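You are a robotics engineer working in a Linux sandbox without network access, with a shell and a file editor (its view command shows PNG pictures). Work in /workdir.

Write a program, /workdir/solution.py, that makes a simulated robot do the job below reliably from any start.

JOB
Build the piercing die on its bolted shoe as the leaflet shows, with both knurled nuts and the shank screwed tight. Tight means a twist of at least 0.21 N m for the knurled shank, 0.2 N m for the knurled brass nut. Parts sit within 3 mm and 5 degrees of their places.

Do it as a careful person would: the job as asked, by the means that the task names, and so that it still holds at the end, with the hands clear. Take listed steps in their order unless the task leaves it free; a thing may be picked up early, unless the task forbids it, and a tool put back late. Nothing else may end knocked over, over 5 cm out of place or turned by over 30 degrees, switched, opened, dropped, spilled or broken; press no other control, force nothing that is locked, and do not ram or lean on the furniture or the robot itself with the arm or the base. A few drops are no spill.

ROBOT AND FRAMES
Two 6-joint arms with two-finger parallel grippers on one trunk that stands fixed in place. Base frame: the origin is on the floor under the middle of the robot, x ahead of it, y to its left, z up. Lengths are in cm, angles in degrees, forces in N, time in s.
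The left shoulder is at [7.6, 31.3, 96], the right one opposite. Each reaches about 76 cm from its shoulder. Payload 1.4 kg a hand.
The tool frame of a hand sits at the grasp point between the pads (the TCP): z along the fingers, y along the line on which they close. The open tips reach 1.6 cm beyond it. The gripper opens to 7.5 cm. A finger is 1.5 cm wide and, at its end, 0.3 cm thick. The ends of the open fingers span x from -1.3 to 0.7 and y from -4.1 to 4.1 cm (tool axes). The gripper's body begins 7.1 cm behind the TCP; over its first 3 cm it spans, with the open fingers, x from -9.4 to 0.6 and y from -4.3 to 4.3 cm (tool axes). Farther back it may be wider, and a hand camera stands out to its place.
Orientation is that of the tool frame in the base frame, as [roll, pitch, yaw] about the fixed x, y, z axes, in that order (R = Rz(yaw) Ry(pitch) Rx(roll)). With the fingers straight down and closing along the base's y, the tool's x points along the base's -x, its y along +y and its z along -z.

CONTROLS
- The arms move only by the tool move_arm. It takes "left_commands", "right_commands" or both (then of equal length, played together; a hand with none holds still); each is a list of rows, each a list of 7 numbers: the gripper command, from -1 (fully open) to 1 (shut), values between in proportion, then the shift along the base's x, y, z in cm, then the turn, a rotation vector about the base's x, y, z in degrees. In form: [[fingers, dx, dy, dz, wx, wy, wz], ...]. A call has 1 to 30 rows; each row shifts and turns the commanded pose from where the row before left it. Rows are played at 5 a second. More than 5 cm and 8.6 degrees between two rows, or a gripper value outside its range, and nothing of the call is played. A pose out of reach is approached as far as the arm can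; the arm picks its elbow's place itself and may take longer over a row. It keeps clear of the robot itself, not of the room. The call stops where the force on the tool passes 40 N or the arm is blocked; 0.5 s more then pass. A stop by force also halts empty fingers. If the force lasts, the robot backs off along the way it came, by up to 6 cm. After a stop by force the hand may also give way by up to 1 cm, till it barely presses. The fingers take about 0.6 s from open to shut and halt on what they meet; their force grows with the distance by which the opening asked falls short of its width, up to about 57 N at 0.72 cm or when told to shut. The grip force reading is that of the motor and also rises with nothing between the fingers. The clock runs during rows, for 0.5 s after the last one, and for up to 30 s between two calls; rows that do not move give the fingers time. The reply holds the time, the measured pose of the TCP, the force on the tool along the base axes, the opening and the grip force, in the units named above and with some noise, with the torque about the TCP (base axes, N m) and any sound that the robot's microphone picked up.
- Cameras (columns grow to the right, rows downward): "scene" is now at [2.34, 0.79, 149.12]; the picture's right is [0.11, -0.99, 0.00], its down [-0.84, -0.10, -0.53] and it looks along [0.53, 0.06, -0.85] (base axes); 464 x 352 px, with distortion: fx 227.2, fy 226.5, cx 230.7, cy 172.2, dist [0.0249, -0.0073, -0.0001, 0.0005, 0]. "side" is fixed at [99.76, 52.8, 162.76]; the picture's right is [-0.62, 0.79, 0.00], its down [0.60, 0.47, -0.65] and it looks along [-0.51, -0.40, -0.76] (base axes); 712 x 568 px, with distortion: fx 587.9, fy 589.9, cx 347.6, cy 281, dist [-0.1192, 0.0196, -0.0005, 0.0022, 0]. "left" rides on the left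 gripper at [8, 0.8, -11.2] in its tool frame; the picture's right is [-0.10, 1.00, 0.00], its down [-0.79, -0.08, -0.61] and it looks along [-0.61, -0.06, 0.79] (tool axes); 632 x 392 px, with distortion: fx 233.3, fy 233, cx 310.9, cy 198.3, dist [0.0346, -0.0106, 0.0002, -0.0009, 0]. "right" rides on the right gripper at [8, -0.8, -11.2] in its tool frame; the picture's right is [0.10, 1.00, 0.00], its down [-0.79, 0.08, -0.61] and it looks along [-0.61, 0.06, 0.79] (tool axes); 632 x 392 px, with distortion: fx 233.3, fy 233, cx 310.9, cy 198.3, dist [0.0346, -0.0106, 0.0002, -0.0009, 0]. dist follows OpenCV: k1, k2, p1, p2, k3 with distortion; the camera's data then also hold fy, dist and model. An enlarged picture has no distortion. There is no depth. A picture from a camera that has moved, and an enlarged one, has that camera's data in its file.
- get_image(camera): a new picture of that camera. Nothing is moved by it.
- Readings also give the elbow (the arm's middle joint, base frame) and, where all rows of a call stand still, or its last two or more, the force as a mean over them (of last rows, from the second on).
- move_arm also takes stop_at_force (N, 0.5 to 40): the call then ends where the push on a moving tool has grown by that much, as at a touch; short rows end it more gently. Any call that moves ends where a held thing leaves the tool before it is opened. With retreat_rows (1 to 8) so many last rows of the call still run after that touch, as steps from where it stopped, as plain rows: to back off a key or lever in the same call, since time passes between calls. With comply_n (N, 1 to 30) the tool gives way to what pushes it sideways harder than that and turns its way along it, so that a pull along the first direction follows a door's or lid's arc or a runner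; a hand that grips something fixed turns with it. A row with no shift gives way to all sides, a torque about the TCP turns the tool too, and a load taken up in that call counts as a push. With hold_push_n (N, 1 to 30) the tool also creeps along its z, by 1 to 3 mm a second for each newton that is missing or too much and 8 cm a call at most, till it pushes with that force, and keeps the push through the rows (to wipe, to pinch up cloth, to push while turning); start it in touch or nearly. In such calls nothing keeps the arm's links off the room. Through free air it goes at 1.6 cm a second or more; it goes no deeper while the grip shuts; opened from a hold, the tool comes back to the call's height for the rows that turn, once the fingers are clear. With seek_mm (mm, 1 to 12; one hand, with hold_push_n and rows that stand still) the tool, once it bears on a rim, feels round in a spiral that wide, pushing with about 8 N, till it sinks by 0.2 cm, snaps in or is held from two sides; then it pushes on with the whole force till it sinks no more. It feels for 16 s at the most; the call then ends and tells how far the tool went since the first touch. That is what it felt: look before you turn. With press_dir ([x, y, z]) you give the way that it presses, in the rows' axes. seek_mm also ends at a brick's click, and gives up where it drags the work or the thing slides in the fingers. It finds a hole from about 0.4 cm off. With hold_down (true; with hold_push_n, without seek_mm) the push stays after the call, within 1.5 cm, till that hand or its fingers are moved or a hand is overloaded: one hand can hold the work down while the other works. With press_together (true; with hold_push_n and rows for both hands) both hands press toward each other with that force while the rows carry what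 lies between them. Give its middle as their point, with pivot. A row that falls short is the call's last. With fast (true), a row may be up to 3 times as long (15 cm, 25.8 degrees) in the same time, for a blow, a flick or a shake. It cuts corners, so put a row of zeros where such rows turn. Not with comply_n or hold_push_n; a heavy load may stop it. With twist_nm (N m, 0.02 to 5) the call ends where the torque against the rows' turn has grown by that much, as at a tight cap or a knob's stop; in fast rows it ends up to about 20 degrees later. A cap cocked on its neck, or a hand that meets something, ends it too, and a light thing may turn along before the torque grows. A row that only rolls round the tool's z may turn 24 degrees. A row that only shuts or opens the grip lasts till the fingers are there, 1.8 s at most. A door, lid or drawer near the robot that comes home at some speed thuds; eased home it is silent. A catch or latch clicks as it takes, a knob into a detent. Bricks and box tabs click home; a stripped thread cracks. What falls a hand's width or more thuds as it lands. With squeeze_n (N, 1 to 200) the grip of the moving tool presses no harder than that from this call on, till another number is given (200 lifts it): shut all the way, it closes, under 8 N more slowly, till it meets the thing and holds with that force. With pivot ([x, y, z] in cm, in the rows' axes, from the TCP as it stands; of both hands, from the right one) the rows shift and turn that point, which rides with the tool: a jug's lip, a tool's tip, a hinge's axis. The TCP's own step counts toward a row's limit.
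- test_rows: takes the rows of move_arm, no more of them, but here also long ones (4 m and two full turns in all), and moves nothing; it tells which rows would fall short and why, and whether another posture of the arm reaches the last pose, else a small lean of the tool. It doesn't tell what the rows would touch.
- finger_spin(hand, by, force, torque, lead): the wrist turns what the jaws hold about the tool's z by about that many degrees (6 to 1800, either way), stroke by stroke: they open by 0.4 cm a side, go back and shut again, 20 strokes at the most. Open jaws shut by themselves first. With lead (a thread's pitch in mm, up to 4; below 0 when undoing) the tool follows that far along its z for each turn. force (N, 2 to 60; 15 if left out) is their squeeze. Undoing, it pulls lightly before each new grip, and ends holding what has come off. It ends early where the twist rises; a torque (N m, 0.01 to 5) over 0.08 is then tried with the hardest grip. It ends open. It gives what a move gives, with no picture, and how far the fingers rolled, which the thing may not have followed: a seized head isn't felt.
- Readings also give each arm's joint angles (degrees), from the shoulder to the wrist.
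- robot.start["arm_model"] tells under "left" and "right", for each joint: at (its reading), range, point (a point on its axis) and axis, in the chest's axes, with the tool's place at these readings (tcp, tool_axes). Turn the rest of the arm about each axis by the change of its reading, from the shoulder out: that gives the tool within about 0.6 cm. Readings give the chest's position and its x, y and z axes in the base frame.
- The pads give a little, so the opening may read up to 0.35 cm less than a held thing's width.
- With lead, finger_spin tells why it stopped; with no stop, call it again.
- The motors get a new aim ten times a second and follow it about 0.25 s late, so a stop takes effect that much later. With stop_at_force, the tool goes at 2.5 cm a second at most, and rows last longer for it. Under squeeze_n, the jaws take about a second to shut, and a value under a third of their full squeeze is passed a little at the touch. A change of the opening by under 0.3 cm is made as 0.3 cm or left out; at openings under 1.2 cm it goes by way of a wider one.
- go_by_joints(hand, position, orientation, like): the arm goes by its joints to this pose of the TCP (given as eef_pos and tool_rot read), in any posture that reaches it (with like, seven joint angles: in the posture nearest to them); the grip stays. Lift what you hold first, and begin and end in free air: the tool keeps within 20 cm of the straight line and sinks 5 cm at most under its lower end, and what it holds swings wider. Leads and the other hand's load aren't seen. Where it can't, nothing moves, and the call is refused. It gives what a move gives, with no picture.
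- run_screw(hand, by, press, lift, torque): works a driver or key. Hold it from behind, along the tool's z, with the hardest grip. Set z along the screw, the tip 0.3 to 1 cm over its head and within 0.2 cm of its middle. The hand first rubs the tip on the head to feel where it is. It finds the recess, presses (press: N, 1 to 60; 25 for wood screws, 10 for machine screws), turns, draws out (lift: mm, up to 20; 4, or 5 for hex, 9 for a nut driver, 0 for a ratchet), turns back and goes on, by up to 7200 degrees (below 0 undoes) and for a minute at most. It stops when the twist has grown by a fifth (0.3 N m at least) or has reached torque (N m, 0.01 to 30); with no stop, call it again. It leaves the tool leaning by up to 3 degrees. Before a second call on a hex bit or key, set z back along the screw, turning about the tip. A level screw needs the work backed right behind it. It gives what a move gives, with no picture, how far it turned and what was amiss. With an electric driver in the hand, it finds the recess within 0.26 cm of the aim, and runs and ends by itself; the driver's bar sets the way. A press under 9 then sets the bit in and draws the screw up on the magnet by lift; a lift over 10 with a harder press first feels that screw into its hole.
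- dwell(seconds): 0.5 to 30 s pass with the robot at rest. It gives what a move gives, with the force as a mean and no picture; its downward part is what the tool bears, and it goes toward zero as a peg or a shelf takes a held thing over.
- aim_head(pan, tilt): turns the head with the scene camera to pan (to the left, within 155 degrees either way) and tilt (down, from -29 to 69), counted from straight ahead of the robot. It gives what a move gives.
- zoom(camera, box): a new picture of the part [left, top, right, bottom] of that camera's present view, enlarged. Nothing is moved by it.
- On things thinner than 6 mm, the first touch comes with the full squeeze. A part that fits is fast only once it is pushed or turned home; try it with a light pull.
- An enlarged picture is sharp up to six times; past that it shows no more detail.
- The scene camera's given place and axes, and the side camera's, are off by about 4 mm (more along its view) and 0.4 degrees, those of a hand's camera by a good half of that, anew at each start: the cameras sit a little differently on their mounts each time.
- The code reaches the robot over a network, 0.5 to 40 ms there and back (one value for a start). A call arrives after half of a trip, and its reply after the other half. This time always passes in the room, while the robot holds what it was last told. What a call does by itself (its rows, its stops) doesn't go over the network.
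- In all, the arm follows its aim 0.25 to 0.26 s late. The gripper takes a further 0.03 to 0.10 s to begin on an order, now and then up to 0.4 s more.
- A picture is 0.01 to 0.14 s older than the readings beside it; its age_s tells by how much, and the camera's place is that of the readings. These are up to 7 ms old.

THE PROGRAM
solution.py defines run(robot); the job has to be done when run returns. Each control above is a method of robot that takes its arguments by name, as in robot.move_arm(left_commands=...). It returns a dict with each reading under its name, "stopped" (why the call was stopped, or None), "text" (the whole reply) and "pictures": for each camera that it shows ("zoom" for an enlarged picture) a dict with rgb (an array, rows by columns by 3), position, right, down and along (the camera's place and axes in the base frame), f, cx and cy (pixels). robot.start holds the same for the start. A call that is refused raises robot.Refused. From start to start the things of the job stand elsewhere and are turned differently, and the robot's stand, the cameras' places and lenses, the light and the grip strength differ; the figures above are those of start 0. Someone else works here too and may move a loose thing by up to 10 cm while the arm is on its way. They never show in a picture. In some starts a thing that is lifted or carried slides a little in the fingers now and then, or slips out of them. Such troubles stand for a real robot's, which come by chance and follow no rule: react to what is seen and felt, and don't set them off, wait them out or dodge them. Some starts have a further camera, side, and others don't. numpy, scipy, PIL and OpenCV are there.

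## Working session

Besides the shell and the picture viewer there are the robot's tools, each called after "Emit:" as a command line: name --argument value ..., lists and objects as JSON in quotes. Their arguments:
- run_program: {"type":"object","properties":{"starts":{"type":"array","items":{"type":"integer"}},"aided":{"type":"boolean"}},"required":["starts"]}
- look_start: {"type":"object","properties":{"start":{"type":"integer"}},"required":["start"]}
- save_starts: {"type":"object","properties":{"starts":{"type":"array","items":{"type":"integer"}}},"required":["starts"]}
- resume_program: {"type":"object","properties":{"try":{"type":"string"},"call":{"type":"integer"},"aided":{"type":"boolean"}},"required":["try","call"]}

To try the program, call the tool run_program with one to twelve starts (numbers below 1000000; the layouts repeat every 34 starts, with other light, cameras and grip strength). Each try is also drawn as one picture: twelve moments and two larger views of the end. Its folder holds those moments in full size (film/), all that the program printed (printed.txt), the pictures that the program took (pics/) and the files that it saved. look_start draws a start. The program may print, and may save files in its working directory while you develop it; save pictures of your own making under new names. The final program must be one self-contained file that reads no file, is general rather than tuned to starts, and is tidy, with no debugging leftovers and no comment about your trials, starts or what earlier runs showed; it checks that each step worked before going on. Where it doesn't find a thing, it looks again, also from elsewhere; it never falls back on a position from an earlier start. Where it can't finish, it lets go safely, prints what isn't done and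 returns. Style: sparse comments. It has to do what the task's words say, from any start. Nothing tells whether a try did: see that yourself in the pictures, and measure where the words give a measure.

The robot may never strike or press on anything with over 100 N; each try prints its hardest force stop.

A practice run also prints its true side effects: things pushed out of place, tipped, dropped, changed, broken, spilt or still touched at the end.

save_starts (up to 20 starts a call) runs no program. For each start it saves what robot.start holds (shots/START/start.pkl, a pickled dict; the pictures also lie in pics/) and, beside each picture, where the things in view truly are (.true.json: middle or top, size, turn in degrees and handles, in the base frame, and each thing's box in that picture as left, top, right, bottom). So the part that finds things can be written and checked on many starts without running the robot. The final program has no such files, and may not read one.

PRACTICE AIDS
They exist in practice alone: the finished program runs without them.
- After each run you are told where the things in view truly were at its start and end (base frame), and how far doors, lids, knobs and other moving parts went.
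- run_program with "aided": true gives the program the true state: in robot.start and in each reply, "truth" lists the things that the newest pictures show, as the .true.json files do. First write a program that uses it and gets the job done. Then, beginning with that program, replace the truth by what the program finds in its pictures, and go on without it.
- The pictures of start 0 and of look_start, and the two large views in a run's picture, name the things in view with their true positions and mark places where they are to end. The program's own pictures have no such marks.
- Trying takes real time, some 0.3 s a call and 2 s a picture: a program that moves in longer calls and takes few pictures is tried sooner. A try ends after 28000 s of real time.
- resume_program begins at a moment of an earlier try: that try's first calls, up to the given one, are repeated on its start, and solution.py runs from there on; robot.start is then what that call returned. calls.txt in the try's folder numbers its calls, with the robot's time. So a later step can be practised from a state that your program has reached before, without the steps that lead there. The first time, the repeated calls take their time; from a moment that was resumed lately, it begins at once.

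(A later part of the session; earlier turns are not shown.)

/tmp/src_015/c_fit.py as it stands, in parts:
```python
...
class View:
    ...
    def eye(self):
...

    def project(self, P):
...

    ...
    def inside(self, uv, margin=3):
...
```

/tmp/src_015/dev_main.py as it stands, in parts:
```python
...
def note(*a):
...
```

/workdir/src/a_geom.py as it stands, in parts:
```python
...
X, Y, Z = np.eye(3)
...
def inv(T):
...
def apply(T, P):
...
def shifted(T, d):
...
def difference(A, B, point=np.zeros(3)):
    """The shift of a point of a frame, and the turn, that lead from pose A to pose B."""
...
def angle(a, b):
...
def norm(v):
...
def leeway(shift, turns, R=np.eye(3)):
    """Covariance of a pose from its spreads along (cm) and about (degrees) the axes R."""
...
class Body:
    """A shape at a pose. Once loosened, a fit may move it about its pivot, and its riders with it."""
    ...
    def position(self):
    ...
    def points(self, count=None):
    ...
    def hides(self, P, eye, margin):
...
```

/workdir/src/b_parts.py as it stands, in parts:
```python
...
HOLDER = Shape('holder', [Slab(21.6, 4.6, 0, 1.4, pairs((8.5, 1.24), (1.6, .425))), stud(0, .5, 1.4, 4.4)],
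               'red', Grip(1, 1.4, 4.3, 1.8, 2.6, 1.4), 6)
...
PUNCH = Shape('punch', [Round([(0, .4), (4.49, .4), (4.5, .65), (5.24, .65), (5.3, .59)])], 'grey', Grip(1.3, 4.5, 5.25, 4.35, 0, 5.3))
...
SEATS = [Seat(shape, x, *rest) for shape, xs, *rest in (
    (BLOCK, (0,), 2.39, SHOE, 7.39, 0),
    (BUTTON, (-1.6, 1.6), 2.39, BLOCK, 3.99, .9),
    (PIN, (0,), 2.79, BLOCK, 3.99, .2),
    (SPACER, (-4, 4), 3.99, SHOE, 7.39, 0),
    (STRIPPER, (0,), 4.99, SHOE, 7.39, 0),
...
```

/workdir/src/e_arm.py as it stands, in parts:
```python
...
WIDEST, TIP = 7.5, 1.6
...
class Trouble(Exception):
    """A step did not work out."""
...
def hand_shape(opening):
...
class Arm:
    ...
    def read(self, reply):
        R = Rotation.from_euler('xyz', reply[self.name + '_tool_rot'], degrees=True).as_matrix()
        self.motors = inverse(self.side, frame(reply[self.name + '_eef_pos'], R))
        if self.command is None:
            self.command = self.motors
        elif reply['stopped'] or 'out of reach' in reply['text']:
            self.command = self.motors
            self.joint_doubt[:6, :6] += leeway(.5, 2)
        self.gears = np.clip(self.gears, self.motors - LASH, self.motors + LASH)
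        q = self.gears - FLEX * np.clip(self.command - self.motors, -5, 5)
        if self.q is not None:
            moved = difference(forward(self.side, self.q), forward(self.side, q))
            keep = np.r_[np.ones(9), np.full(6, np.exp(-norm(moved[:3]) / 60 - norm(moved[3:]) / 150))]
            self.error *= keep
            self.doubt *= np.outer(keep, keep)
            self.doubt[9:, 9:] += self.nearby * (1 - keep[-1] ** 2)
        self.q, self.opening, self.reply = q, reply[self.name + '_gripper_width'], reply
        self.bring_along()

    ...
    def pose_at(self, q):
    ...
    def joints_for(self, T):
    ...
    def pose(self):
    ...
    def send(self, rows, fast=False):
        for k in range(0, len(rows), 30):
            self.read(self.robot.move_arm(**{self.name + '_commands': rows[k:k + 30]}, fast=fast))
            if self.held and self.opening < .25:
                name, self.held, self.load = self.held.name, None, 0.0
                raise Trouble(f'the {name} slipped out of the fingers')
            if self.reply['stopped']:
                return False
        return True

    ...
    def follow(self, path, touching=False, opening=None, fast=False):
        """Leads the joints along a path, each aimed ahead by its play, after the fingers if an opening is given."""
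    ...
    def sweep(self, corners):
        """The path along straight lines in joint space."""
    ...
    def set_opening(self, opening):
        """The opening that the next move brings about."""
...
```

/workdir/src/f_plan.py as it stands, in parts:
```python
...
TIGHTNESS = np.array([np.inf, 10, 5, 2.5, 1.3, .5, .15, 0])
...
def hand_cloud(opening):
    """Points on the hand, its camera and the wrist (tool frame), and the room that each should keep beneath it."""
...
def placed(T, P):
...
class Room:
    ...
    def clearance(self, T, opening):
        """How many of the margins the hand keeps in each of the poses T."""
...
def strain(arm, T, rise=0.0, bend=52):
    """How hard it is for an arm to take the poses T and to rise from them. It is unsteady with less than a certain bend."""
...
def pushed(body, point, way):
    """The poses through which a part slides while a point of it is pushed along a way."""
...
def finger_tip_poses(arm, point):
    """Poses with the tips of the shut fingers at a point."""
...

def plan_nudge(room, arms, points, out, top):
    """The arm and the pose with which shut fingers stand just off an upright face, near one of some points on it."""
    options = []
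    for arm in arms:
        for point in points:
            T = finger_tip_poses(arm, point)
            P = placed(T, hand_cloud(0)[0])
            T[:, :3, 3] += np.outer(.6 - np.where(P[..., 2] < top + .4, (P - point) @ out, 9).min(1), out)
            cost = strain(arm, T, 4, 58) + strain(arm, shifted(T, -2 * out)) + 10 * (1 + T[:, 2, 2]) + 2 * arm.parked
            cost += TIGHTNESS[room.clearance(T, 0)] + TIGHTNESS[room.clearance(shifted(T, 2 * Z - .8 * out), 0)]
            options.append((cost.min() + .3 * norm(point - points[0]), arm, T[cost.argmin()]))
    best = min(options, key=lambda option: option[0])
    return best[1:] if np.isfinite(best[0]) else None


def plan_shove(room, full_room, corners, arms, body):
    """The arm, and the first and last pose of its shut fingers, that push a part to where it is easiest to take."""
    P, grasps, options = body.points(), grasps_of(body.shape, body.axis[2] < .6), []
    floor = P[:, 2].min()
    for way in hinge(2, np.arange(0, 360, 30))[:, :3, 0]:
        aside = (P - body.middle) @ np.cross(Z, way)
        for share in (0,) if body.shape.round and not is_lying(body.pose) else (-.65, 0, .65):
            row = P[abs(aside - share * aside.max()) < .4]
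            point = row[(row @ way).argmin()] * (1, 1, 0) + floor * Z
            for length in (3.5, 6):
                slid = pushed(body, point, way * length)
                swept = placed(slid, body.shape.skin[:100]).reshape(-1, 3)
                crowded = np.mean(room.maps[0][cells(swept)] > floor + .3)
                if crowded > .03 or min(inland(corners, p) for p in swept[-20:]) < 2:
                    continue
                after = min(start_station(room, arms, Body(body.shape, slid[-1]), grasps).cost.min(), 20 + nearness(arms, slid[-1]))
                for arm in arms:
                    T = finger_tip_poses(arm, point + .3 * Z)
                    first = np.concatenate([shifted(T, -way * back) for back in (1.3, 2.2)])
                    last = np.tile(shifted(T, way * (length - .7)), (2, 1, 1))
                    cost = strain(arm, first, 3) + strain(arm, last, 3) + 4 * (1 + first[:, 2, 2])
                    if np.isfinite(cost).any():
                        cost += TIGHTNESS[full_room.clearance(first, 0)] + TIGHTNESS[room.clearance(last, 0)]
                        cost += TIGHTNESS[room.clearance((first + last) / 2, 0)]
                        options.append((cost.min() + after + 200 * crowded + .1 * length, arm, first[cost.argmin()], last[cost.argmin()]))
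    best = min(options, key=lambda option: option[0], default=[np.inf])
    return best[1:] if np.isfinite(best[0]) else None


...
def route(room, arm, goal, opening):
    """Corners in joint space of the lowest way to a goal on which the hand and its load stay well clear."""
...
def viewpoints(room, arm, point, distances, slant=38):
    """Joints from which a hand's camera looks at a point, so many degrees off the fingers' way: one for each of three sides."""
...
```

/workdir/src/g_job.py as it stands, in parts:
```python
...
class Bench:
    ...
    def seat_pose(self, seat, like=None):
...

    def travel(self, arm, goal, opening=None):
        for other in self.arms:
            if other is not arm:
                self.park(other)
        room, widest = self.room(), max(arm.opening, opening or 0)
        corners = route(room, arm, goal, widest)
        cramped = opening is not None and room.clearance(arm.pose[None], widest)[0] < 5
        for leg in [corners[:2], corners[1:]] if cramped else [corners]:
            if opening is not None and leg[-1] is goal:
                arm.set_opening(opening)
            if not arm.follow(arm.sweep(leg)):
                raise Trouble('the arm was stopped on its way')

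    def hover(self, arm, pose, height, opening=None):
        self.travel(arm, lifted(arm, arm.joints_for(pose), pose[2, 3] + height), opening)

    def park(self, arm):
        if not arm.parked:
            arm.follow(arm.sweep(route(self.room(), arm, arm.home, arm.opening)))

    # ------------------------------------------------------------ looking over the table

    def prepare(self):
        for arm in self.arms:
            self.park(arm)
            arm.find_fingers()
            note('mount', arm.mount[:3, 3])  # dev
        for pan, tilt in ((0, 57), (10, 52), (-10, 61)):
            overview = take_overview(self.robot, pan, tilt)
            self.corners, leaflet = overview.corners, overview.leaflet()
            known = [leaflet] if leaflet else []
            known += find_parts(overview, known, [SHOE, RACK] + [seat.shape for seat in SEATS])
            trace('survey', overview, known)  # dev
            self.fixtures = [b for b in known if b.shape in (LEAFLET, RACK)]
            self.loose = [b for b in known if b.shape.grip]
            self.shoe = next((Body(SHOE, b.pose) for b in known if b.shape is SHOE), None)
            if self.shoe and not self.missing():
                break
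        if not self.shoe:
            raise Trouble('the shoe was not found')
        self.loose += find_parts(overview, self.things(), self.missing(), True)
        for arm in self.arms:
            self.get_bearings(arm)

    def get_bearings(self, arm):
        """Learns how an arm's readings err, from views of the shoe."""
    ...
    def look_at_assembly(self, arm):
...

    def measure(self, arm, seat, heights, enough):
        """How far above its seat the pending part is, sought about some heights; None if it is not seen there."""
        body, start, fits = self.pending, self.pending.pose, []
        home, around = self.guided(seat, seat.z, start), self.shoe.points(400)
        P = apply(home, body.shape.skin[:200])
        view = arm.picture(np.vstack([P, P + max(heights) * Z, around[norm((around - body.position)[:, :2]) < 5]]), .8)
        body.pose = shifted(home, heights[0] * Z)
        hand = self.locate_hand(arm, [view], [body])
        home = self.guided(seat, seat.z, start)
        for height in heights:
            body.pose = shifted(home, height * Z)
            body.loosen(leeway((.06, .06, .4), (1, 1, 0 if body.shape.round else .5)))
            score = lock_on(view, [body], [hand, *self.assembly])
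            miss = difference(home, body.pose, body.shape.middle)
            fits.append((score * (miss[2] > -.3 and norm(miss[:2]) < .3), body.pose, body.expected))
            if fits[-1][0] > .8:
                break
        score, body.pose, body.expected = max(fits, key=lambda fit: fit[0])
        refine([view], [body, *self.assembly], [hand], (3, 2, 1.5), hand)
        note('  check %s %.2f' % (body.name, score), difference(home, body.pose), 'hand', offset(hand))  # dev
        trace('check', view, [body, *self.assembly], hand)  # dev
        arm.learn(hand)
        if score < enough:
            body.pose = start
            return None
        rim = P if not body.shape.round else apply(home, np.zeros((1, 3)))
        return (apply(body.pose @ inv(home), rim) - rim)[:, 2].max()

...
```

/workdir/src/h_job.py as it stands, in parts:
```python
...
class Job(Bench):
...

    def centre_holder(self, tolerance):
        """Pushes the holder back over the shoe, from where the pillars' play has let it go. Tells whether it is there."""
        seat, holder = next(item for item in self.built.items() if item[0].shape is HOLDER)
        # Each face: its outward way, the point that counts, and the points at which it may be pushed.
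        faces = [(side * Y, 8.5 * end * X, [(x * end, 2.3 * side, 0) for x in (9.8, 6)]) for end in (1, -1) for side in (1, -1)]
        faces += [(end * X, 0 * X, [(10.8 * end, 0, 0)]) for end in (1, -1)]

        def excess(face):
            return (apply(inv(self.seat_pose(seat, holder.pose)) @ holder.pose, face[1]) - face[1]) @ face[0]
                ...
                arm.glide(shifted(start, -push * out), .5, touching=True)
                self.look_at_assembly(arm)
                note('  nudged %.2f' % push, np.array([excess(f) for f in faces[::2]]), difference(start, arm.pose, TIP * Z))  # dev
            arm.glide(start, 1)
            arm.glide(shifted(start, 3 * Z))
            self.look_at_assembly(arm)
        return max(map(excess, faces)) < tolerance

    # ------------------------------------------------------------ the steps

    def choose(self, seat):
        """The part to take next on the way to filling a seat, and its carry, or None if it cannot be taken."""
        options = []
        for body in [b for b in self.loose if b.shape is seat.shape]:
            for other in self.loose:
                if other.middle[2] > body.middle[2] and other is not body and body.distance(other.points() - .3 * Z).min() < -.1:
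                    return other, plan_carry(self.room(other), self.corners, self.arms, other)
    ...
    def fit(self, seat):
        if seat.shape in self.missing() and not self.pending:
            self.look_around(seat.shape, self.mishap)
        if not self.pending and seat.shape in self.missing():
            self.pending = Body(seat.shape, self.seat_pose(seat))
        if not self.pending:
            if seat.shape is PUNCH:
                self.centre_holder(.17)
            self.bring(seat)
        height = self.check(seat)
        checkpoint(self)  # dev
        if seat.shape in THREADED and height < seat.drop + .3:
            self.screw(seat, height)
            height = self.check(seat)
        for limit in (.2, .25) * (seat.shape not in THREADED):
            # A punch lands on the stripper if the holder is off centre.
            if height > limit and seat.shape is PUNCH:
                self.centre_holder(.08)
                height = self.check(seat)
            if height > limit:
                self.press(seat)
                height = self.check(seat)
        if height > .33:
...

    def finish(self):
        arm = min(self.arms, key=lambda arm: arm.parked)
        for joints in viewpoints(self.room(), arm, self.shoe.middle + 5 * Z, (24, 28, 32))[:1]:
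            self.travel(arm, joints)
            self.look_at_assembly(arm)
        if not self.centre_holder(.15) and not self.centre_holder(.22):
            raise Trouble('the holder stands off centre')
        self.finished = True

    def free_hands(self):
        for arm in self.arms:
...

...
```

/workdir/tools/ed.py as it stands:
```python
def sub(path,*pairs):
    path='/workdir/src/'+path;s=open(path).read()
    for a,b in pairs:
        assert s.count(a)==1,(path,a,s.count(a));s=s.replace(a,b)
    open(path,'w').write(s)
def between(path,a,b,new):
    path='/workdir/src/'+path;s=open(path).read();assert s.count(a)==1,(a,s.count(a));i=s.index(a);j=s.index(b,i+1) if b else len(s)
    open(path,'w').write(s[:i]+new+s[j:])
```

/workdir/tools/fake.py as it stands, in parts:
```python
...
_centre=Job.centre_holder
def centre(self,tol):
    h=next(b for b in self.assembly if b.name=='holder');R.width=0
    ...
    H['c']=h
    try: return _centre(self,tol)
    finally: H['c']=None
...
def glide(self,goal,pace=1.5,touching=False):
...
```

```bash
cd /workdir; cat > /tmp/e2.py <<'EOF'
exec(open('/workdir/tools/ed.py').read())
sub('e_arm.py',
("""        if self.command is None:
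            self.command = self.motors
        elif reply['stopped'] or 'out of reach' in reply['text']:
            self.command = self.motors
            self.joint_doubt[:6, :6] += leeway(.5, 2)
""","""        self.halted = self.command is not None and bool(reply['stopped'] or 'out of reach' in reply['text'])
        if self.halted or self.command is None:
            self.command = self.motors
            self.joint_doubt[:6, :6] += leeway(.5, 2) * self.halted
"""),
("""            if self.reply['stopped']:
                return False
""","""            if self.halted:
                return False
"""))
between('g_job.py',"    def travel(self","    def hover(self",'''    def travel(self, arm, goal, opening=None):
        for other in self.arms:
            if other is not arm and not self.park(other):
                raise Trouble('the other arm is in the way')
        room, widest = self.room(), max(arm.opening, opening or 0)
        for _ in range(2):
            corners = route(room, arm, goal, widest)
            if opening is not None:
                if room.clearance(arm.pose[None], widest)[0] < 5:
                    arm.follow(arm.sweep(corners[:2]))
                    corners = [arm.q, *corners[2:]]
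                arm.set_opening(opening)
            if arm.follow(arm.sweep(corners)) or abs(arm.q - goal).max() < 3:
                return
            if arm.reply['stopped']:
                break
        raise Trouble('the arm was stopped on its way')

''')
between('g_job.py',"    def park(self","    # ------------------------------------------------------------ looking over",'''    def park(self, arm):
        for _ in range(3):
            if not arm.parked:
                arm.follow(arm.sweep(route(self.room(), arm, arm.home, arm.opening)))
        return arm.parked

''')
between('f_plan.py',"def plan_nudge(","def plan_shove(",'''def plan_nudge(room, arms, points, out, top, marks):
    """The arm and the pose with which shut fingers stand just off an upright face, near one of some points, and see some marks."""
    options, hand = [], Body(hand_shape(0), np.eye(4))
    for arm in arms:
        for point in points:
            T = finger_tip_poses(arm, point)
            P = placed(T, hand_cloud(0)[0])
            T[:, :3, 3] += np.outer(.6 - np.where(P[..., 2] < top + .4, (P - point) @ out, 9).min(1), out)
            cost = strain(arm, T, 4, 58) + strain(arm, shifted(T, -2 * out)) + 10 * (1 + T[:, 2, 2]) + 2 * arm.parked
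            cost += TIGHTNESS[room.clearance(T, 0)] + TIGHTNESS[room.clearance(shifted(T, 2 * Z - .8 * out), 0)]
            cost += [12 * np.mean(~arm.lens.inside(arm.lens.project(M)) | hand.hides(M, arm.lens.eye, .1)) for M in placed(inv(T), marks)]
            options.append((cost.min() + .3 * norm(point - points[0]), arm, T[cost.argmin()]))
    best = min(options, key=lambda option: option[0])
    return best[1:] if np.isfinite(best[0]) else None


''')
between('h_job.py',"    def centre_holder(self","    # ------------------------------------------------------------ the steps",'''    def overhang(self, face):
        """How far a face of the holder stands out from where it belongs."""
        holder = self.built[HOLDER_SEAT]
        return (apply(inv(self.seat_pose(HOLDER_SEAT, holder.pose)) @ holder.pose, face.mark) - face.mark) @ face.out

    def nudge(self, face):
        holder = self.built[HOLDER_SEAT]
        out, marks = holder.pose[:3, :3] @ face.out, np.vstack([holder.points(40), self.shoe.points(40)])
        plan = plan_nudge(self.room(), self.arms, apply(holder.pose, face.points), out, holder.position[2] + 1.4, marks)
        if not plan:
            return
        arm, start = plan
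        note('  NUDGE', arm.name, out, start[:3, 3], 'tilt %.0f' % angle(start[:3, 2], -Z), 'elbow %.0f' % arm.joints_for(start)[2], 'x', start[:3, 0])  # dev
        self.hover(arm, start, 3, 0)
        self.look_at_assembly(arm)
        push = .5
        arm.glide(start, 1)
        while self.overhang(face) > .05 and push < 3 and not arm.halted:
            push += max(self.overhang(face), .2)
            arm.glide(shifted(start, -push * out), .5, touching=True)
            self.look_at_assembly(arm)
            note('  nudged %.2f' % push, np.array([self.overhang(f) for f in FACES[::2]]), difference(start, arm.pose, TIP * Z))  # dev
        arm.glide(start, 1)
        arm.glide(shifted(start, 3 * Z))

    def centre_holder(self, tolerance, tries):
        """Pushes the holder back over the shoe, from where the pillars' play has let it go. Tells how far off it remains."""
        for attempt in range(tries + 1):
            self.inspect()
            face = max(FACES, key=self.overhang)
            note('  HOLDER off', np.array([self.overhang(f) for f in FACES[::2]]))  # dev
            if attempt == tries or self.overhang(face) < tolerance:
                return self.overhang(face)
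            self.nudge(face)

''')
between('h_job.py',"    def finish(self","    def free_hands(",'''    def finish(self):
        if self.centre_holder(.15, 4) > .22:
            raise Trouble('the holder stands off centre')
        self.finished = True

''')
sub('h_job.py',
("""            if seat.shape is PUNCH:
                self.centre_holder(.17)
""","""            if seat.shape is PUNCH and max(map(self.overhang, FACES)) > .17:
                self.centre_holder(.17, 2)
"""),
("self.centre_holder(.08)","self.centre_holder(.08, 2)"))
sub('g_job.py',("""    def measure(self, arm, seat""",'''    def inspect(self):
        """Looks at the whole assembly from the robot's side."""
        middle = self.shoe.middle + 5 * Z
        for arm in sorted(self.arms, key=lambda arm: arm.parked):
            stands = viewpoints(self.room(), arm, middle, (22, 26, 30))
            if stands:
                self.travel(arm, min(stands, key=lambda q: abs(arm.pose_at(q)[:3, 0] @ self.shoe.pose[:3, 0])))
                return self.look_at_assembly(arm)
        raise Trouble('the assembly cannot be looked at')

    def measure(self, arm, seat'''))
open('/workdir/src/b_parts.py','a').write('''HOLDER_SEAT = next(seat for seat in SEATS if seat.shape is HOLDER)

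# The upright faces of the holder: the outward way, the point that counts, and the points at which it may be pushed.
Face = namedtuple('Face', 'out mark points')
FACES = [Face(side * Y, 8.5 * end * X, np.outer([9.8, 6], end * X) + 2.3 * side * Y) for end in (1, -1) for side in (1, -1)]
FACES += [Face(end * X, 0 * X, 10.8 * end * X[None]) for end in (1, -1)]
''')
s=open('/workdir/tools/fake.py').read()
s=s.replace("def centre(self,tol):","def centre(self,*tol):").replace("_centre(self,tol)","_centre(self,*tol)")
open('/workdir/tools/fake.py','w').write(s)
EOF
python3 /tmp/e2.py; tail -12 src/b_parts.py; grep -n "skin" src/a_geom.py; python3 tools/build.py x_try; (python3 tools/fake.py 6 & python3 tools/fake.py 9; wait); python3 tools/brief.py /tmp/fake_start{6,9}/log.txt; grep -h "NUDGE\|HOLDER off" /tmp/fake_start{6,9}/log.txt
```

```text
    (SPRING, (-8.5, 8.5), 2.39, PILLAR, 11.2, 0),
    (BUSH, (-8.5, 8.5), 7.59, PILLAR, 11.2, 0),
    (HOLDER, (0,), 8.39, BUSH, 9.99, 0),
    (PUNCH, (-1.6, 1.6), 5.29, HOLDER, 9.79, .3),
    (DISC, (0,), 10.59, HOLDER, 12.79, 0),
    (SHANK, (0,), 11.39, HOLDER, 12.79, .95)) for x in xs]
HOLDER_SEAT = next(seat for seat in SEATS if seat.shape is HOLDER)

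# The upright faces of the holder: the outward way, the point that counts, and the points at which it may be pushed.
Face = namedtuple('Face', 'out mark points')
FACES = [Face(side * Y, 8.5 * end * X, np.outer([9.8, 6], end * X) + 2.3 * side * Y) for end in (1, -1) for side in (1, -1)]
FACES += [Face(end * X, 0 * X, 10.8 * end * X[None]) for end in (1, -1)]
233:    def skin(self):
288:        return apply(self.pose, self.shape.skin[:count])
2355 lines
6 t 832 pics 221 calls 651
9 t 980 pics 250 calls 769
fake_start6 t 832 : BLO l c1 t20 e109/64 | BUT l c3 t25 e71/62 | BUT l c3 t20 e67/67 | PIN l c1 t-10 e91/59 | SPA l c3 t25 e138/58 | SPA l c1 t5 e129/59 | STR r c0 t10 e56/70 | NUT r c0 t0 e107/66 (r n57 t15 e74) | NUT r c1 t15 e60/67 (r n49 t15 e55) | PIL l c4 t35 e70/65 | PIL l c0 t0 e67/65 | SPR r c0 t0 e106/84 | SPR r c2 t-15 e60/64 | BUS r c1 t0 e98/68 | BUS r c2 t-15 e62/58 | HOL r c0 t0 e130/68 | PUN r c9 t50 e46/105 | PUN l c6 t40 e120/85 | DIS r c0 t0 e75/70 | SHA r> c11 t115 e49/130 | SHA l c6 t-45 e104/66 p (r n57 t15 e56) | NUDGE | NUDGE | NUDGE | !! The die is built, with both nuts and the shank tight.
fake_start9 t 980 : BLO l> c7 t10 e108/53 | BLO r c4 t-25 e78/55 | BUT r c4 t25 e95/54 | BUT l> c8 t0 e63/75 | BUT r c5 t30 e116/56 | PIN l c4 t35 e108/62 | SPA l> c6 t0 e55/75 | SPA r c2 t-15 e65/62 | SPA l c4 t35 e49/60 | STR l> c6 t0 e83/69 | STR r c3 t-25 e101/57 | NUT r c2 t-20 e65/63 (r n35 t40 e56) | NUT r c3 t30 e63/60 (r n29 t45 e57) | PIL l c7 t50 e59/64 | PIL l c3 t30 e49/64 | SPR r c1 t-15 e66/65 | SPR r c5 t35 e75/59 | BUS r c2 t-20 e60/62 | BUS r c6 t35 e97/55 | HOL r c3 t-8 e130/65 | PUN l c14 t50 e91/54 | PUN l c10 t50 e89/61 | DIS r c3 t30 e143/64 | SHA r c7 t-45 e56/57 p (r n29 t45 e61) | NUDGE | NUDGE | !! The die is built, with both nuts and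 the shank tight.
470 592   HOLDER off [-0. -0.  0.]
611 797   HOLDER off [-0.37  0.37  0.2 ]
611 797   NUDGE right [-1.    0.04  0.  ] [ 40.12 -14.16  84.09] tilt 15 elbow 109 x [-0.91  0.37 -0.18]
624 807   HOLDER off [-0.34  0.05  0.18]
624 807   NUDGE right [ 1.   -0.02  0.  ] [49.19  5.02 83.99] tilt 15 elbow 51 x [-0.65  0.76 -0.  ]
637 817   HOLDER off [-0.03  0.03  0.17]
637 817   NUDGE right [0. 1. 0.] [44.83  8.98 83.99] tilt 15 elbow 56 x [-0.68  0.73 -0.  ]
650 827   HOLDER off [0.02 0.02 0.02]
739 941   HOLDER off [-0.37  0.37 -0.2 ]
739 941   NUDGE right [-1.    0.05  0.  ] [ 49.61 -13.65  84.09] tilt 15 elbow 75 x [-0.91 -0.33 -0.26]
752 952   HOLDER off [-0.05  0.35 -0.19]
752 952   NUDGE left [ 1.   -0.02  0.  ] [58.66  6.11 84.08] tilt 30 elbow 51 x [-0.78  0.37 -0.5 ]
768 974   HOLDER off [-0.05  0.01 -0.13]
```

```bash
cd /workdir; cat > /tmp/e3.py <<'EOF'
exec(open('/workdir/tools/ed.py').read())
sub('g_job.py',("""        for arm in self.arms:
            self.get_bearings(arm)
""","""        for arm in self.arms:
            with suppress(Trouble):
                self.get_bearings(arm)
"""))
EOF
python3 /tmp/e3.py; python3 tools/build.py x_try; rm -rf /tmp/src_017; cp -r src /tmp/src_017; (python3 tools/fake.py 2 & python3 tools/fake.py 3; wait); python3 tools/brief.py /tmp/fake_start{2,3}/log.txt | grep -o "!!.*"
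df -h /workdir | tail -1; du -sh runs
```

```text
2356 lines
3 t 900 pics 230 calls 684
2 t 876 pics 226 calls 672
!! The die is built, with both nuts and the shank tight.
!! The die is built, with both nuts and the shank tight.
/dev/vda        252G  8.0G   74G  10% /
6.3G	runs
```

Emit:
run_program --starts '[15,16,17,18]'

```text
start 15: the program ran to its end; ended at 1098 s after 842 calls; force stops 0; side effects: none; picture: runs/017_start15/film.png
truly, at the start (base frame, cm): black die block middle [37.0, 28.9, 74.8], turned 11.0 degrees; yellow stripper plate middle [33.3, 11.4, 74.4], turned 178.0 degrees; short locating pin middle [44.7, 18.1, 75.0], turned -130.0 degrees; red punch holder middle [33.1, -39.3, 76.2], turned 75.0 degrees; black backing disc middle [67.2, -52.5, 74.4], turned -64.0 degrees; guide pillar middle [52.1, 36.9, 80.0], turned -90.0 degrees; steel die button middle [43.5, -25.0, 74.8], turned 71.0 degrees; green spacer middle [31.8, 20.9, 74.5], turned 171.0 degrees; blue die spring middle [49.0, -20.2, 76.6], turned -57.0 degrees; brass guide bush middle [60.8, -42.1, 75.2], turned -128.0 degrees; piercing punch middle [52.1, 27.4, 77.2], turned -90.0 degrees; guide pillar middle [52.1, 31.9, 80.0], turned -90.0 degrees; steel die button middle [24.2, 22.0, 74.8], turned 136.0 degrees; green spacer middle [49.3, 10.8, 74.5], turned 67.0 degrees; blue die spring middle [31.2, -10.7, 76.6], turned 65.0 degrees; brass guide bush middle [46.8, -48.5, 75.2], turned -57.0 degrees
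truly, at the end (base frame, cm): black die block middle [44.9, -5.0, 77.2], turned -90.0 degrees; yellow stripper plate middle [45.1, -5.0, 79.4], turned -90.0 degrees; short locating pin middle [44.9, -5.0, 77.8], turned 62.0 degrees; red punch holder middle [45.1, -4.9, 84.6], turned -90.0 degrees; black backing disc middle [45.0, -4.9, 85.0], turned -2.0 degrees; guide pillar middle [45.1, 3.5, 79.8], turned -124.0 degrees; steel die button middle [45.0, -6.6, 77.2], turned 61.0 degrees; green spacer middle [45.0, -8.9, 78.5], turned 110.0 degrees; blue die spring middle [45.2, 3.4, 79.0], turned -83.0 degrees; brass guide bush middle [45.2, 3.6, 82.8], turned -73.0 degrees; piercing punch middle [45.1, -6.5, 81.9], turned 91.0 degrees; guide pillar middle [45.0, -13.5, 79.8], turned 163.0 degrees; steel die button middle [45.0, -3.4, 77.2], turned 162.0 degrees; green spacer middle [45.0, -0.9, 78.5], turned 67.0 degrees; blue die spring middle [44.9, -13.5, 79.0], turned 161.0 degrees; brass guide bush middle [44.9, -13.5, 82.8], turned 14.0 degrees

start 16: the program ran to its end; ended at 1151 s after 792 calls; force stops 0; side effects: none; picture: runs/017_start16/film.png
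truly, at the start (base frame, cm): black die block middle [35.1, -8.4, 74.8], turned 119.0 degrees; yellow stripper plate middle [31.6, 32.8, 74.4], turned 43.0 degrees; short locating pin middle [57.0, 39.3, 75.0], turned 61.0 degrees; red punch holder middle [37.9, -50.9, 76.2], turned 81.0 degrees; black backing disc middle [33.0, -26.2, 74.4], turned -2.0 degrees; guide pillar middle [50.1, 31.1, 80.0], turned -88.0 degrees; steel die button middle [43.4, 12.1, 74.8], turned 169.0 degrees; green spacer middle [29.1, 13.0, 74.5], turned 51.0 degrees; blue die spring middle [57.4, -6.2, 76.6], turned -72.0 degrees; brass guide bush middle [55.0, -12.5, 75.2], turned 99.0 degrees; piercing punch middle [50.4, 21.6, 77.2], turned -88.0 degrees; guide pillar middle [50.2, 26.1, 80.0], turned -88.0 degrees; steel die button middle [63.7, 33.3, 74.8], turned -169.0 degrees; green spacer middle [29.1, 21.7, 74.5], turned 97.0 degrees; blue die spring middle [52.7, -23.9, 76.6], turned 10.0 degrees; brass guide bush middle [42.0, -22.0, 75.2], turned 108.0 degrees
truly, at the end (base frame, cm): black die block middle [45.0, -5.0, 77.2], turned -90.0 degrees; yellow stripper plate middle [45.0, -5.0, 79.4], turned -90.0 degrees; short locating pin middle [45.0, -5.0, 77.8], turned 156.0 degrees; red punch holder middle [45.0, -5.1, 84.6], turned -90.0 degrees; black backing disc middle [45.0, -5.1, 85.0], turned 140.0 degrees; guide pillar middle [45.0, 3.5, 79.8], turned -40.0 degrees; steel die button middle [45.1, -6.5, 77.2], turned -2.0 degrees; green spacer middle [45.0, -9.0, 78.5], turned 110.0 degrees; blue die spring middle [45.1, 3.5, 79.0], turned -15.0 degrees; brass guide bush middle [45.1, 3.5, 82.8], turned 124.0 degrees; piercing punch middle [45.1, -6.6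, 81.9], turned 103.0 degrees; guide pillar middle [45.0, -13.5, 79.8], turned -178.0 degrees; steel die button middle [45.0, -3.4, 77.2], turned 109.0 degrees; green spacer middle [45.0, -1.0, 78.5], turned 158.0 degrees; blue die spring middle [44.9, -13.5, 79.0], turned 32.0 degrees; brass guide bush middle [45.0, -13.6, 82.8], turned -99.0 degrees

start 17: the program ran to its end; ended at 976 s after 659 calls; force stops 0; side effects: none; picture: runs/017_start17/film.png
truly, at the start (base frame, cm): black die block middle [31.8, -0.9, 74.8], turned -165.0 degrees; yellow stripper plate middle [34.7, 16.0, 74.4], turned -167.0 degrees; short locating pin middle [46.7, 25.7, 75.0], turned -54.0 degrees; red punch holder middle [29.6, -29.0, 76.2], turned 128.0 degrees; black backing disc middle [48.5, -56.1, 74.4], turned 72.0 degrees; guide pillar middle [51.9, 33.6, 80.0], turned -91.0 degrees; steel die button middle [46.6, 43.3, 74.8], turned 74.0 degrees; green spacer middle [45.4, 12.7, 74.5], turned 67.0 degrees; blue die spring middle [35.8, -12.1, 76.6], turned -48.0 degrees; brass guide bush middle [35.7, -44.9, 75.2], turned -80.0 degrees; piercing punch middle [51.9, 24.1, 77.2], turned -91.0 degrees; guide pillar middle [51.9, 28.6, 80.0], turned -91.0 degrees; steel die button middle [65.0, 22.1, 74.8], turned -90.0 degrees; green spacer middle [34.2, 28.8, 74.5], turned -127.0 degrees; blue die spring middle [56.0, -16.9, 76.6], turned 0.0 degrees; brass guide bush middle [53.9, -26.5, 75.2], turned -152.0 degrees
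truly, at the end (base frame, cm): black die block middle [45.0, -5.0, 77.2], turned -90.0 degrees; yellow stripper plate middle [45.1, -4.9, 79.4], turned -90.0 degrees; short locating pin middle [45.0, -5.0, 77.8], turned -91.0 degrees; red punch holder middle [44.9, -5.0, 84.6], turned -91.0 degrees; black backing disc middle [44.9, -5.0, 85.0], turned -175.0 degrees; guide pillar middle [45.1, 3.5, 79.8], turned -116.0 degrees; steel die button middle [45.1, -6.7, 77.2], turned -14.0 degrees; green spacer middle [44.9, -9.0, 78.5], turned 126.0 degrees; blue die spring middle [45.1, 3.6, 79.0], turned -24.0 degrees; brass guide bush middle [44.7, -13.5, 82.8], turned -58.0 degrees; piercing punch middle [45.0, -3.3, 81.9], turned 174.0 degrees; guide pillar middle [44.9, -13.5, 79.8], turned 161.0 degrees; steel die button middle [45.1, -3.4, 77.2], turned 162.0 degrees; green spacer middle [45.0, -1.0, 78.5], turned -56.0 degrees; blue die spring middle [44.9, -13.5, 79.0], turned -179.0 degrees; brass guide bush middle [45.1, 3.5, 82.8], turned 64.0 degrees

start 18: the program ran to its end; ended at 1036 s after 706 calls; force stops 0; side effects: none; picture: runs/017_start18/film.png
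truly, at the start (base frame, cm): black die block middle [29.0, 5.4, 74.8], turned -8.0 degrees; yellow stripper plate middle [28.6, 39.3, 74.4], turned -4.0 degrees; short locating pin middle [29.9, 13.1, 75.0], turned -51.0 degrees; red punch holder middle [28.6, -24.3, 76.2], turned -104.0 degrees; black backing disc middle [33.3, -40.2, 74.4], turned -1.0 degrees; guide pillar middle [40.4, 38.1, 80.0], turned -71.0 degrees; steel die button middle [27.0, -0.9, 74.8], turned 159.0 degrees; green spacer middle [57.1, 11.2, 74.5], turned 61.0 degrees; blue die spring middle [52.2, -19.0, 76.6], turned 122.0 degrees; brass guide bush middle [45.8, -11.9, 75.2], turned -77.0 degrees; piercing punch middle [43.5, 29.1, 77.2], turned -71.0 degrees; guide pillar middle [42.0, 33.4, 80.0], turned -71.0 degrees; steel die button middle [37.6, 49.8, 74.8], turned -177.0 degrees; green spacer middle [34.4, 25.0, 74.5], turned 161.0 degrees; blue die spring middle [55.7, 2.3, 76.6], turned -86.0 degrees; brass guide bush middle [68.1, -37.9, 75.2], turned 27.0 degrees
truly, at the end (base frame, cm): black die block middle [45.0, 5.1, 77.2], turned -90.0 degrees; yellow stripper plate middle [45.0, 5.1, 79.4], turned -89.0 degrees; short locating pin middle [45.0, 5.1, 77.8], turned -50.0 degrees; red punch holder middle [45.1, 5.0, 84.6], turned -89.0 degrees; black backing disc middle [45.1, 5.1, 85.0], turned 45.0 degrees; guide pillar middle [45.0, 13.5, 79.8], turned -71.0 degrees; steel die button middle [45.0, 6.6, 77.2], turned 47.0 degrees; green spacer middle [45.0, 9.0, 78.5], turned -155.0 degrees; blue die spring middle [44.9, -3.5, 79.0], turned -70.0 degrees; brass guide bush middle [45.1, -3.5, 82.8], turned -66.0 degrees; piercing punch middle [45.1, 3.4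, 81.9], turned 98.0 degrees; guide pillar middle [45.0, -3.5, 79.8], turned 111.0 degrees; steel die button middle [45.0, 3.4, 77.2], turned -114.0 degrees; green spacer middle [45.0, 1.1, 78.5], turned -138.0 degrees; blue die spring middle [45.1, 13.6, 79.0], turned -170.0 degrees; brass guide bush middle [45.1, 13.5, 82.8], turned 80.0 degrees
```

```bash
cd /workdir; python3 tools/brief.py runs/017_start*/log.txt; grep -h ">>" runs/017_start*/log.txt | cut -c1-150; for s in 15 16 17 18; do echo; grep "HOLDER off\|NUDGE\|nudged" runs/017_start$s/log.txt | cut -c1-170; done
```

```text
017_start15 t 1098 : BLO l c1 t20 e140/65 p | BUT r c0 t0 e106/66 | BUT l c2 t15 e153/58 | !! Trying again: the fingers did not get around the button | BUT l c2 t20 e153/67 | !! Trying again: the fingers did not get around the button | BUT r c3 t20 e48/76 | PIN l c1 t-15 e107/61 | !! Trying again: the pin is not where it was | PIN l c1 t-10 e104/58 | PIN l> c38 t55 e122/137 | PIN r c0 t5 e93/63 | SPA r c3 t25 e51/101 | SPA l c2 t0 e73/64 | STR r c0 t5 e49/64 | NUT r c0 t0 e130/66 (r n57 t15 e75) | NUT r c0 t0 e94/64 p (r n57 t15 e51) | PIL l c4 t35 e91/65 | PIL l c0 t0 e66/66 | SPR r c0 t0 e111/81 | SPR r c2 t20 e82/63 | BUS r c1 t0 e60/70 | BUS r c3 t25 e53/72 | HOL r c0 t0 e121/67 | PUN l c7 t30 e73/57 | PUN l c5 t30 e103/72 p | DIS r c6 t45 e50/111 | SHA r> c10 t95 e65/126 | SHA r c6 t-45 e127/84 p (r n55 t15 e55) | NUDGE | NUDGE | !! The die is built, with both nuts and the shank tight.
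017_start16 t 1151 : BLO r c0 t0 e110/68 | BUT l c3 t-5 e95/52 | BUT l c3 t25 e55/66 | PIN l c1 t-10 e59/64 | SPA r c1 t5 e58/73 | SPA l c1 t5 e138/63 | STR l c1 t20 e149/63 | NUT r c0 t0 e107/65 (r n57 t15 e76) | NUT l c0 t0 e72/67 (l n57 t15 e56) | PIL l c3 t30 e81/58 | !! Trying again: the assembly was not recognised | PIL r c0 t0 e110/69 | PIL l c0 t0 e66/68 | SPR r c0 t0 e53/77 | SPR r c2 t25 e52/77 | BUS r c1 t0 e111/70 | BUS r c2 t-10 e65/59 | HOL r c0 t0 e92/71 p | PUN l c7 t30 e78/70 | NUDGE | NUDGE | PUN l c5 t35 e114/84 | NUDGE | NUDGE | DIS r c0 t0 e123/68 | SHA r c6 t-45 e104/84 p (r n57 t15 e58) | NUDGE | NUDGE | !! The die is built, with both nuts and the shank tight.
017_start17 t 976 : BLO r c0 t0 e96/69 | BUT l c3 t25 e107/61 | BUT l c6 t30 e48/71 | PIN l c2 t-15 e106/61 | SPA r c3 t25 e47/85 | SPA l c0 t0 e122/63 | STR r c1 t20 e50/82 | NUT r c0 t0 e132/66 (r n57 t15 e77) | NUT r c0 t0 e57/66 p (r n57 t15 e56) | PIL l c4 t35 e89/63 | PIL l c0 t0 e66/65 | SPR r c0 t0 e56/80 | SPR l c1 t15 e53/75 | BUS r c1 t0 e108/68 | BUS r c2 t-5 e54/56 | HOL r c0 t0 e133/70 | PUN r c9 t50 e47/106 | PUN l c5 t30 e105/65 | DIS r c0 t0 e53/64 | SHA r> c10 t105 e56/129 | SHA l c6 t-45 e106/66 p (r n57 t15 e60) | NUDGE | !! The die is built, with both nuts and the shank tight.
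017_start18 t 1036 : BLO l c0 t0 e113/70 | BUT l c0 t0 e100/72 | !! Trying again: the button is not where it was | BUT l c0 t0 e95/72 | BUT l c0 t0 e78/73 | PIN l c0 t5 e126/67 | SPA l c1 t5 e126/66 | SPA l c1 t-5 e49/82 | STR l c0 t5 e138/69 p | NUT r c1 t-10 e87/61 (l n57 t15 e57) | NUT r c3 t30 e76/65 p (l n57 t15 e78) | PIL l c1 t-5 e113/57 | PIL l c0 t0 e96/71 | SPR r c2 t-10 e64/79 | SPR l c2 t25 e56/91 | BUS r c1 t-5 e88/66 | BUS r c6 t40 e53/69 | HOL l c3 t22 e55/100 p | PUN l c3 t10 e106/63 | PUN l c3 t-5 e79/83 | DIS r c2 t25 e144/62 | SHA r c6 t-45 e117/62 p (l n57 t15 e60) | NUDGE | NUDGE | !! The die is built, with both nuts and the shank tight.
103 125    >> move_arm None | left hand out of reach, approached as far as the arm can: row 3 (row 3: the arm would meet the robot's body; short by 0.
104 126    >> move_arm None | left hand out of reach, approached as far as the arm can: row 1 (row 1: the arm would meet the robot's body; short by 1.
128 137    >> move_arm None | left hand out of reach, approached as far as the arm can: row 1 (row 1: the arm would meet the robot's body; short by 1.
130 138    >> move_arm None | left hand out of reach, approached as far as the arm can: row 1 (row 1: the arm would meet the robot's body; short by 1.
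131 138    >> move_arm None | left hand out of reach, approached as far as the arm can: row 1 (row 1: the arm would meet the robot's body; short by 1.
132 139    >> move_arm None | left hand out of reach, approached as far as the arm can: row 1 (row 1: the arm would meet the robot's body; short by 2.
320 463    >> move_arm stopped in row 5 (right hand): the held thing left the tool; the commanded pose is now the measured one | right joints allow a 

811 1050   HOLDER off [-0.34  0.35  0.06]
811 1050   NUDGE right [-1.    0.04 -0.  ] [ 40.34 -14.38  83.97] tilt 0 elbow 92 x [-0.92  0.38  0.  ]
816 1057   nudged 0.86 [-0.41  0.42  0.07] [ 0.89 -0.08 -0.25 -0.03 -0.05 -0.09]
818 1058   nudged 1.28 [-0.41  0.43  0.08] [ 0.95 -0.06 -0.16  0.23  0.77  0.23]
820 1062   nudged 1.70 [-0.33  0.31  0.1 ] [ 1.   -0.07 -0.06 -0.18  1.57  0.08]
822 1065   nudged 2.02 [-0.35  0.08  0.08] [ 1.42 -0.13  0.   -0.2   1.62  0.14]
824 1068   nudged 2.22 [-0.38  0.04  0.08] [ 1.67 -0.07  0.22 -0.07  1.36  0.1 ]
828 1074   HOLDER off [-0.38 -0.04  0.05]
828 1074   NUDGE right [ 1.   -0.02  0.  ] [50.08  4.62 84.  ] tilt 15 elbow 52 x [-0.63  0.77 -0.  ]
833 1081   nudged 0.83 [-0.27  0.02  0.08] [-0.68 -0.32 -0.25 -0.2  -0.11 -0.06]
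835 1084   nudged 1.10 [-0.19  0.03  0.07] [-0.86 -0.18 -0.15  0.03 -0.3  -0.17]
837 1085   nudged 1.30 [-0.    0.03  0.07] [-1.13 -0.14  0.04  0.05 -0.09 -0.34]
841 1092   HOLDER off [-0.08  0.03  0.08]

554 780   HOLDER off [ 0.12  0.04 -0.28]
554 780   NUDGE right [ 0.01 -1.    0.  ] [ 44.28 -17.47  84.09] tilt 15 elbow 98 x [-0.91 -0.33 -0.26]
560 795   nudged 0.71 [ 0.13  0.02 -0.29] [-0.    0.55  0.03 -0.16  0.08 -0.1 ]
562 798   nudged 1.00 [ 0.15  0.01 -0.26] [-0.05  0.77  0.04 -0.38 -0.03 -0.22]
564 800   nudged 1.26 [ 0.15 -0.   -0.29] [ 0.01  0.95  0.01 -0.28 -0.01 -0.24]
566 803   nudged 1.54 [ 0.13  0.01 -0.21] [ 0.03  1.18  0.02 -0.36 -0.05 -0.25]
568 806   nudged 1.75 [ 0.13 -0.   -0.21] [ 0.05  1.21  0.01 -0.7  -0.05 -0.43]
570 809   nudged 1.96 [ 0.11 -0.02 -0.18] [ 0.07  1.2   0.   -1.4  -0.2  -0.43]
572 812   nudged 2.16 [ 0.11 -0.01 -0.17] [ 0.07  1.22  0.   -1.4  -0.27 -0.54]
574 815   nudged 2.36 [ 0.1  -0.02 -0.13] [ 0.06  1.23  0.02 -1.93 -0.37 -0.78]
576 818   nudged 2.56 [ 0.1  -0.    0.01] [ 0.05  1.37  0.01 -2.07 -0.28 -0.79]
580 825   HOLDER off [ 0.1  -0.01 -0.01]
580 825   NUDGE right [-1.   -0.01 -0.  ] [39.44  1.07 83.97] tilt 0 elbow 56 x [-1.    0.08  0.  ]
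585 833   nudged 0.70 [ 0.08 -0.02  0.05] [ 0.68  0.13 -0.27 -0.17  0.01  0.14]
587 835   nudged 0.90 [0.08 0.01 0.2 ] [ 0.79 -0.02 -0.04  0.04  0.04 -0.01]
589 837   nudged 1.10 [0.05 0.02 0.21] [ 0.97  0.02 -0.    0.05 -0.1  -0.03]
591 839   nudged 1.30 [ 0.05 -0.    0.26] [ 1.07  0.03  0.   -0.43  0.45 -0.04]
593 840   nudged 1.50 [0.02 0.01 0.26] [ 1.08  0.04  0.02 -0.05  0.56 -0.06]
597 845   HOLDER off [0.06 0.01 0.31]
634 893   HOLDER off [0.01 0.01 0.15]
634 893   NUDGE left [-0.  1.  0.] [44.28  7.84 84.09] tilt 15 elbow 89 x [-0.82  0.51 -0.26]
639 900   nudged 0.70 [-0.01  0.06  0.2 ] [ 0.04 -0.17 -0.25  0.29  0.31  0.54]
641 902   nudged 0.90 [-0.    0.04  0.22] [-0.08 -0.58 -0.14  0.17  0.22  0.36]
643 904   nudged 1.12 [0.02 0.04 0.22] [-0.15 -0.68 -0.07  0.21  0.2   0.36]
645 905   nudged 1.34 [0.04 0.04 0.19] [-0.15 -0.84 -0.06  0.43  0.21  0.4 ]
647 907   nudged 1.54 [0.   0.   0.11] [-0.12 -0.98 -0.02  0.75  0.79  0.36]
649 909   nudged 1.74 [-0.01  0.01  0.05] [-0.11 -1.02 -0.02  0.74  0.74  0.58]
653 914   HOLDER off [ 0.03 -0.02  0.1 ]
653 914   NUDGE left [-0.  1.  0.] [44.25  7.79 84.11] tilt 15 elbow 89 x [-0.82  0.51 -0.26]
658 922   nudged 0.70 [-0.02  0.03  0.01] [ 0.12 -0.42 -0.28  0.18  0.4   0.26]
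662 927   HOLDER off [ 0.02 -0.    0.06]
761 1098   HOLDER off [-0.31  0.25 -0.18]
761 1098   NUDGE right [ 1.   -0.03  0.  ] [48.72  4.34 84.  ] tilt 15 elbow 56 x [-0.64  0.77 -0.  ]
766 1107   nudged 0.81 [-0.3   0.26 -0.13] [-0.6  -0.24  0.07 -0.07  0.02 -0.3 ]
768 1110   nudged 1.11 [-0.25  0.26 -0.12] [-0.78 -0.17 -0.    0.12 -0.08 -0.63]
770 1113   nudged 1.35 [-0.2   0.26 -0.12] [-0.82 -0.15  0.05  0.27 -0.79 -0.53]
772 1116   nudged 1.56 [-0.03  0.23 -0.12] [-1.02 -0.11  0.12  0.48 -0.58 -0.91]
776 1123   HOLDER off [-0.07  0.29 -0.14]
776 1123   NUDGE right [-1.    0.02  0.  ] [ 39.85 -14.9   84.08] tilt 15 elbow 111 x [-0.9   0.39 -0.18]
781 1129   nudged 0.78 [-0.12  0.32 -0.09] [ 0.66  0.09 -0.11  0.11  0.1   0.18]
783 1132   nudged 1.10 [-0.14  0.3  -0.07] [ 0.72 -0.05 -0.1   0.03  0.21  0.11]
785 1135   nudged 1.40 [-0.15  0.33 -0.08] [ 0.74 -0.06 -0.08 -0.08  0.83  0.18]
787 1138   nudged 1.73 [-0.16  0.04 -0.07] [ 1.14 -0.09 -0.02 -0.12  0.94  0.  ]
791 1144   HOLDER off [-0.05 -0.11 -0.13]

641 945   HOLDER off [-0.31  0.3  -0.06]
641 945   NUDGE right [ 1.   -0.03 -0.  ] [49.29  4.81 84.  ] tilt 15 elbow 56 x [-0.64  0.77 -0.  ]
646 952   nudged 0.79 [-0.28  0.31 -0.01] [-0.55 -0.3  -0.26 -0.21  0.22 -0.35]
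648 955   nudged 1.07 [-0.25  0.3  -0.01] [-0.74 -0.13 -0.18  0.01  0.1  -0.69]
650 958   nudged 1.32 [-0.17  0.29 -0.01] [-0.81 -0.07 -0.13  0.07 -0.51 -0.49]
652 961   nudged 1.52 [-0.1   0.28 -0.02] [-0.89 -0.05 -0.08  0.31 -0.71 -0.81]
654 964   nudged 1.72 [0.08 0.26 0.  ] [-1.09  0.   -0.02  0.36 -0.67 -0.56]
658 970   HOLDER off [-0.13  0.14 -0.  ]

672 970   HOLDER off [-0.28  0.38 -0.04]
672 970   NUDGE left [ 1.   -0.04  0.  ] [48.61 15.51 84.09] tilt 15 elbow 82 x [-0.91  0.32 -0.26]
677 978   nudged 0.86 [-0.32  0.32 -0.06] [-0.71  0.1   0.04 -0.06  0.2   0.05]
679 981   nudged 1.18 [-0.34  0.3  -0.05] [-0.74  0.08  0.05 -0.23 -0.59 -0.01]
681 984   nudged 1.49 [-0.3   0.22 -0.07] [-0.82  0.11  0.11  0.26 -1.38  0.01]
683 988   nudged 1.71 [-0.27  0.13 -0.07] [-0.93  0.06  0.15 -0.08 -1.47  0.01]
685 992   nudged 1.91 [-0.2  -0.06 -0.06] [-1.17  0.08  0.28 -0.14 -1.62  0.03]
689 1000   HOLDER off [-0.18  0.05 -0.03]
689 1000   NUDGE right [-1.    0.02  0.  ] [40.63 -3.99 83.99] tilt 0 elbow 77 x [ 0.59 -0.81  0.  ]
695 1015   nudged 0.70 [-0.18 -0.   -0.05] [ 0.55 -0.17 -0.16 -0.27  0.4   0.  ]
697 1017   nudged 0.90 [-0.19 -0.02 -0.05] [ 0.53 -0.19 -0.14 -0.53  0.62  0.31]
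699 1018   nudged 1.10 [-0.13 -0.01 -0.05] [ 0.58 -0.2  -0.14 -0.61  0.88  0.11]
701 1020   nudged 1.30 [ 0.14 -0.02 -0.06] [ 0.89 -0.24 -0.07 -0.74  1.17 -0.01]
705 1028   HOLDER off [ 0.    0.07 -0.05]
```

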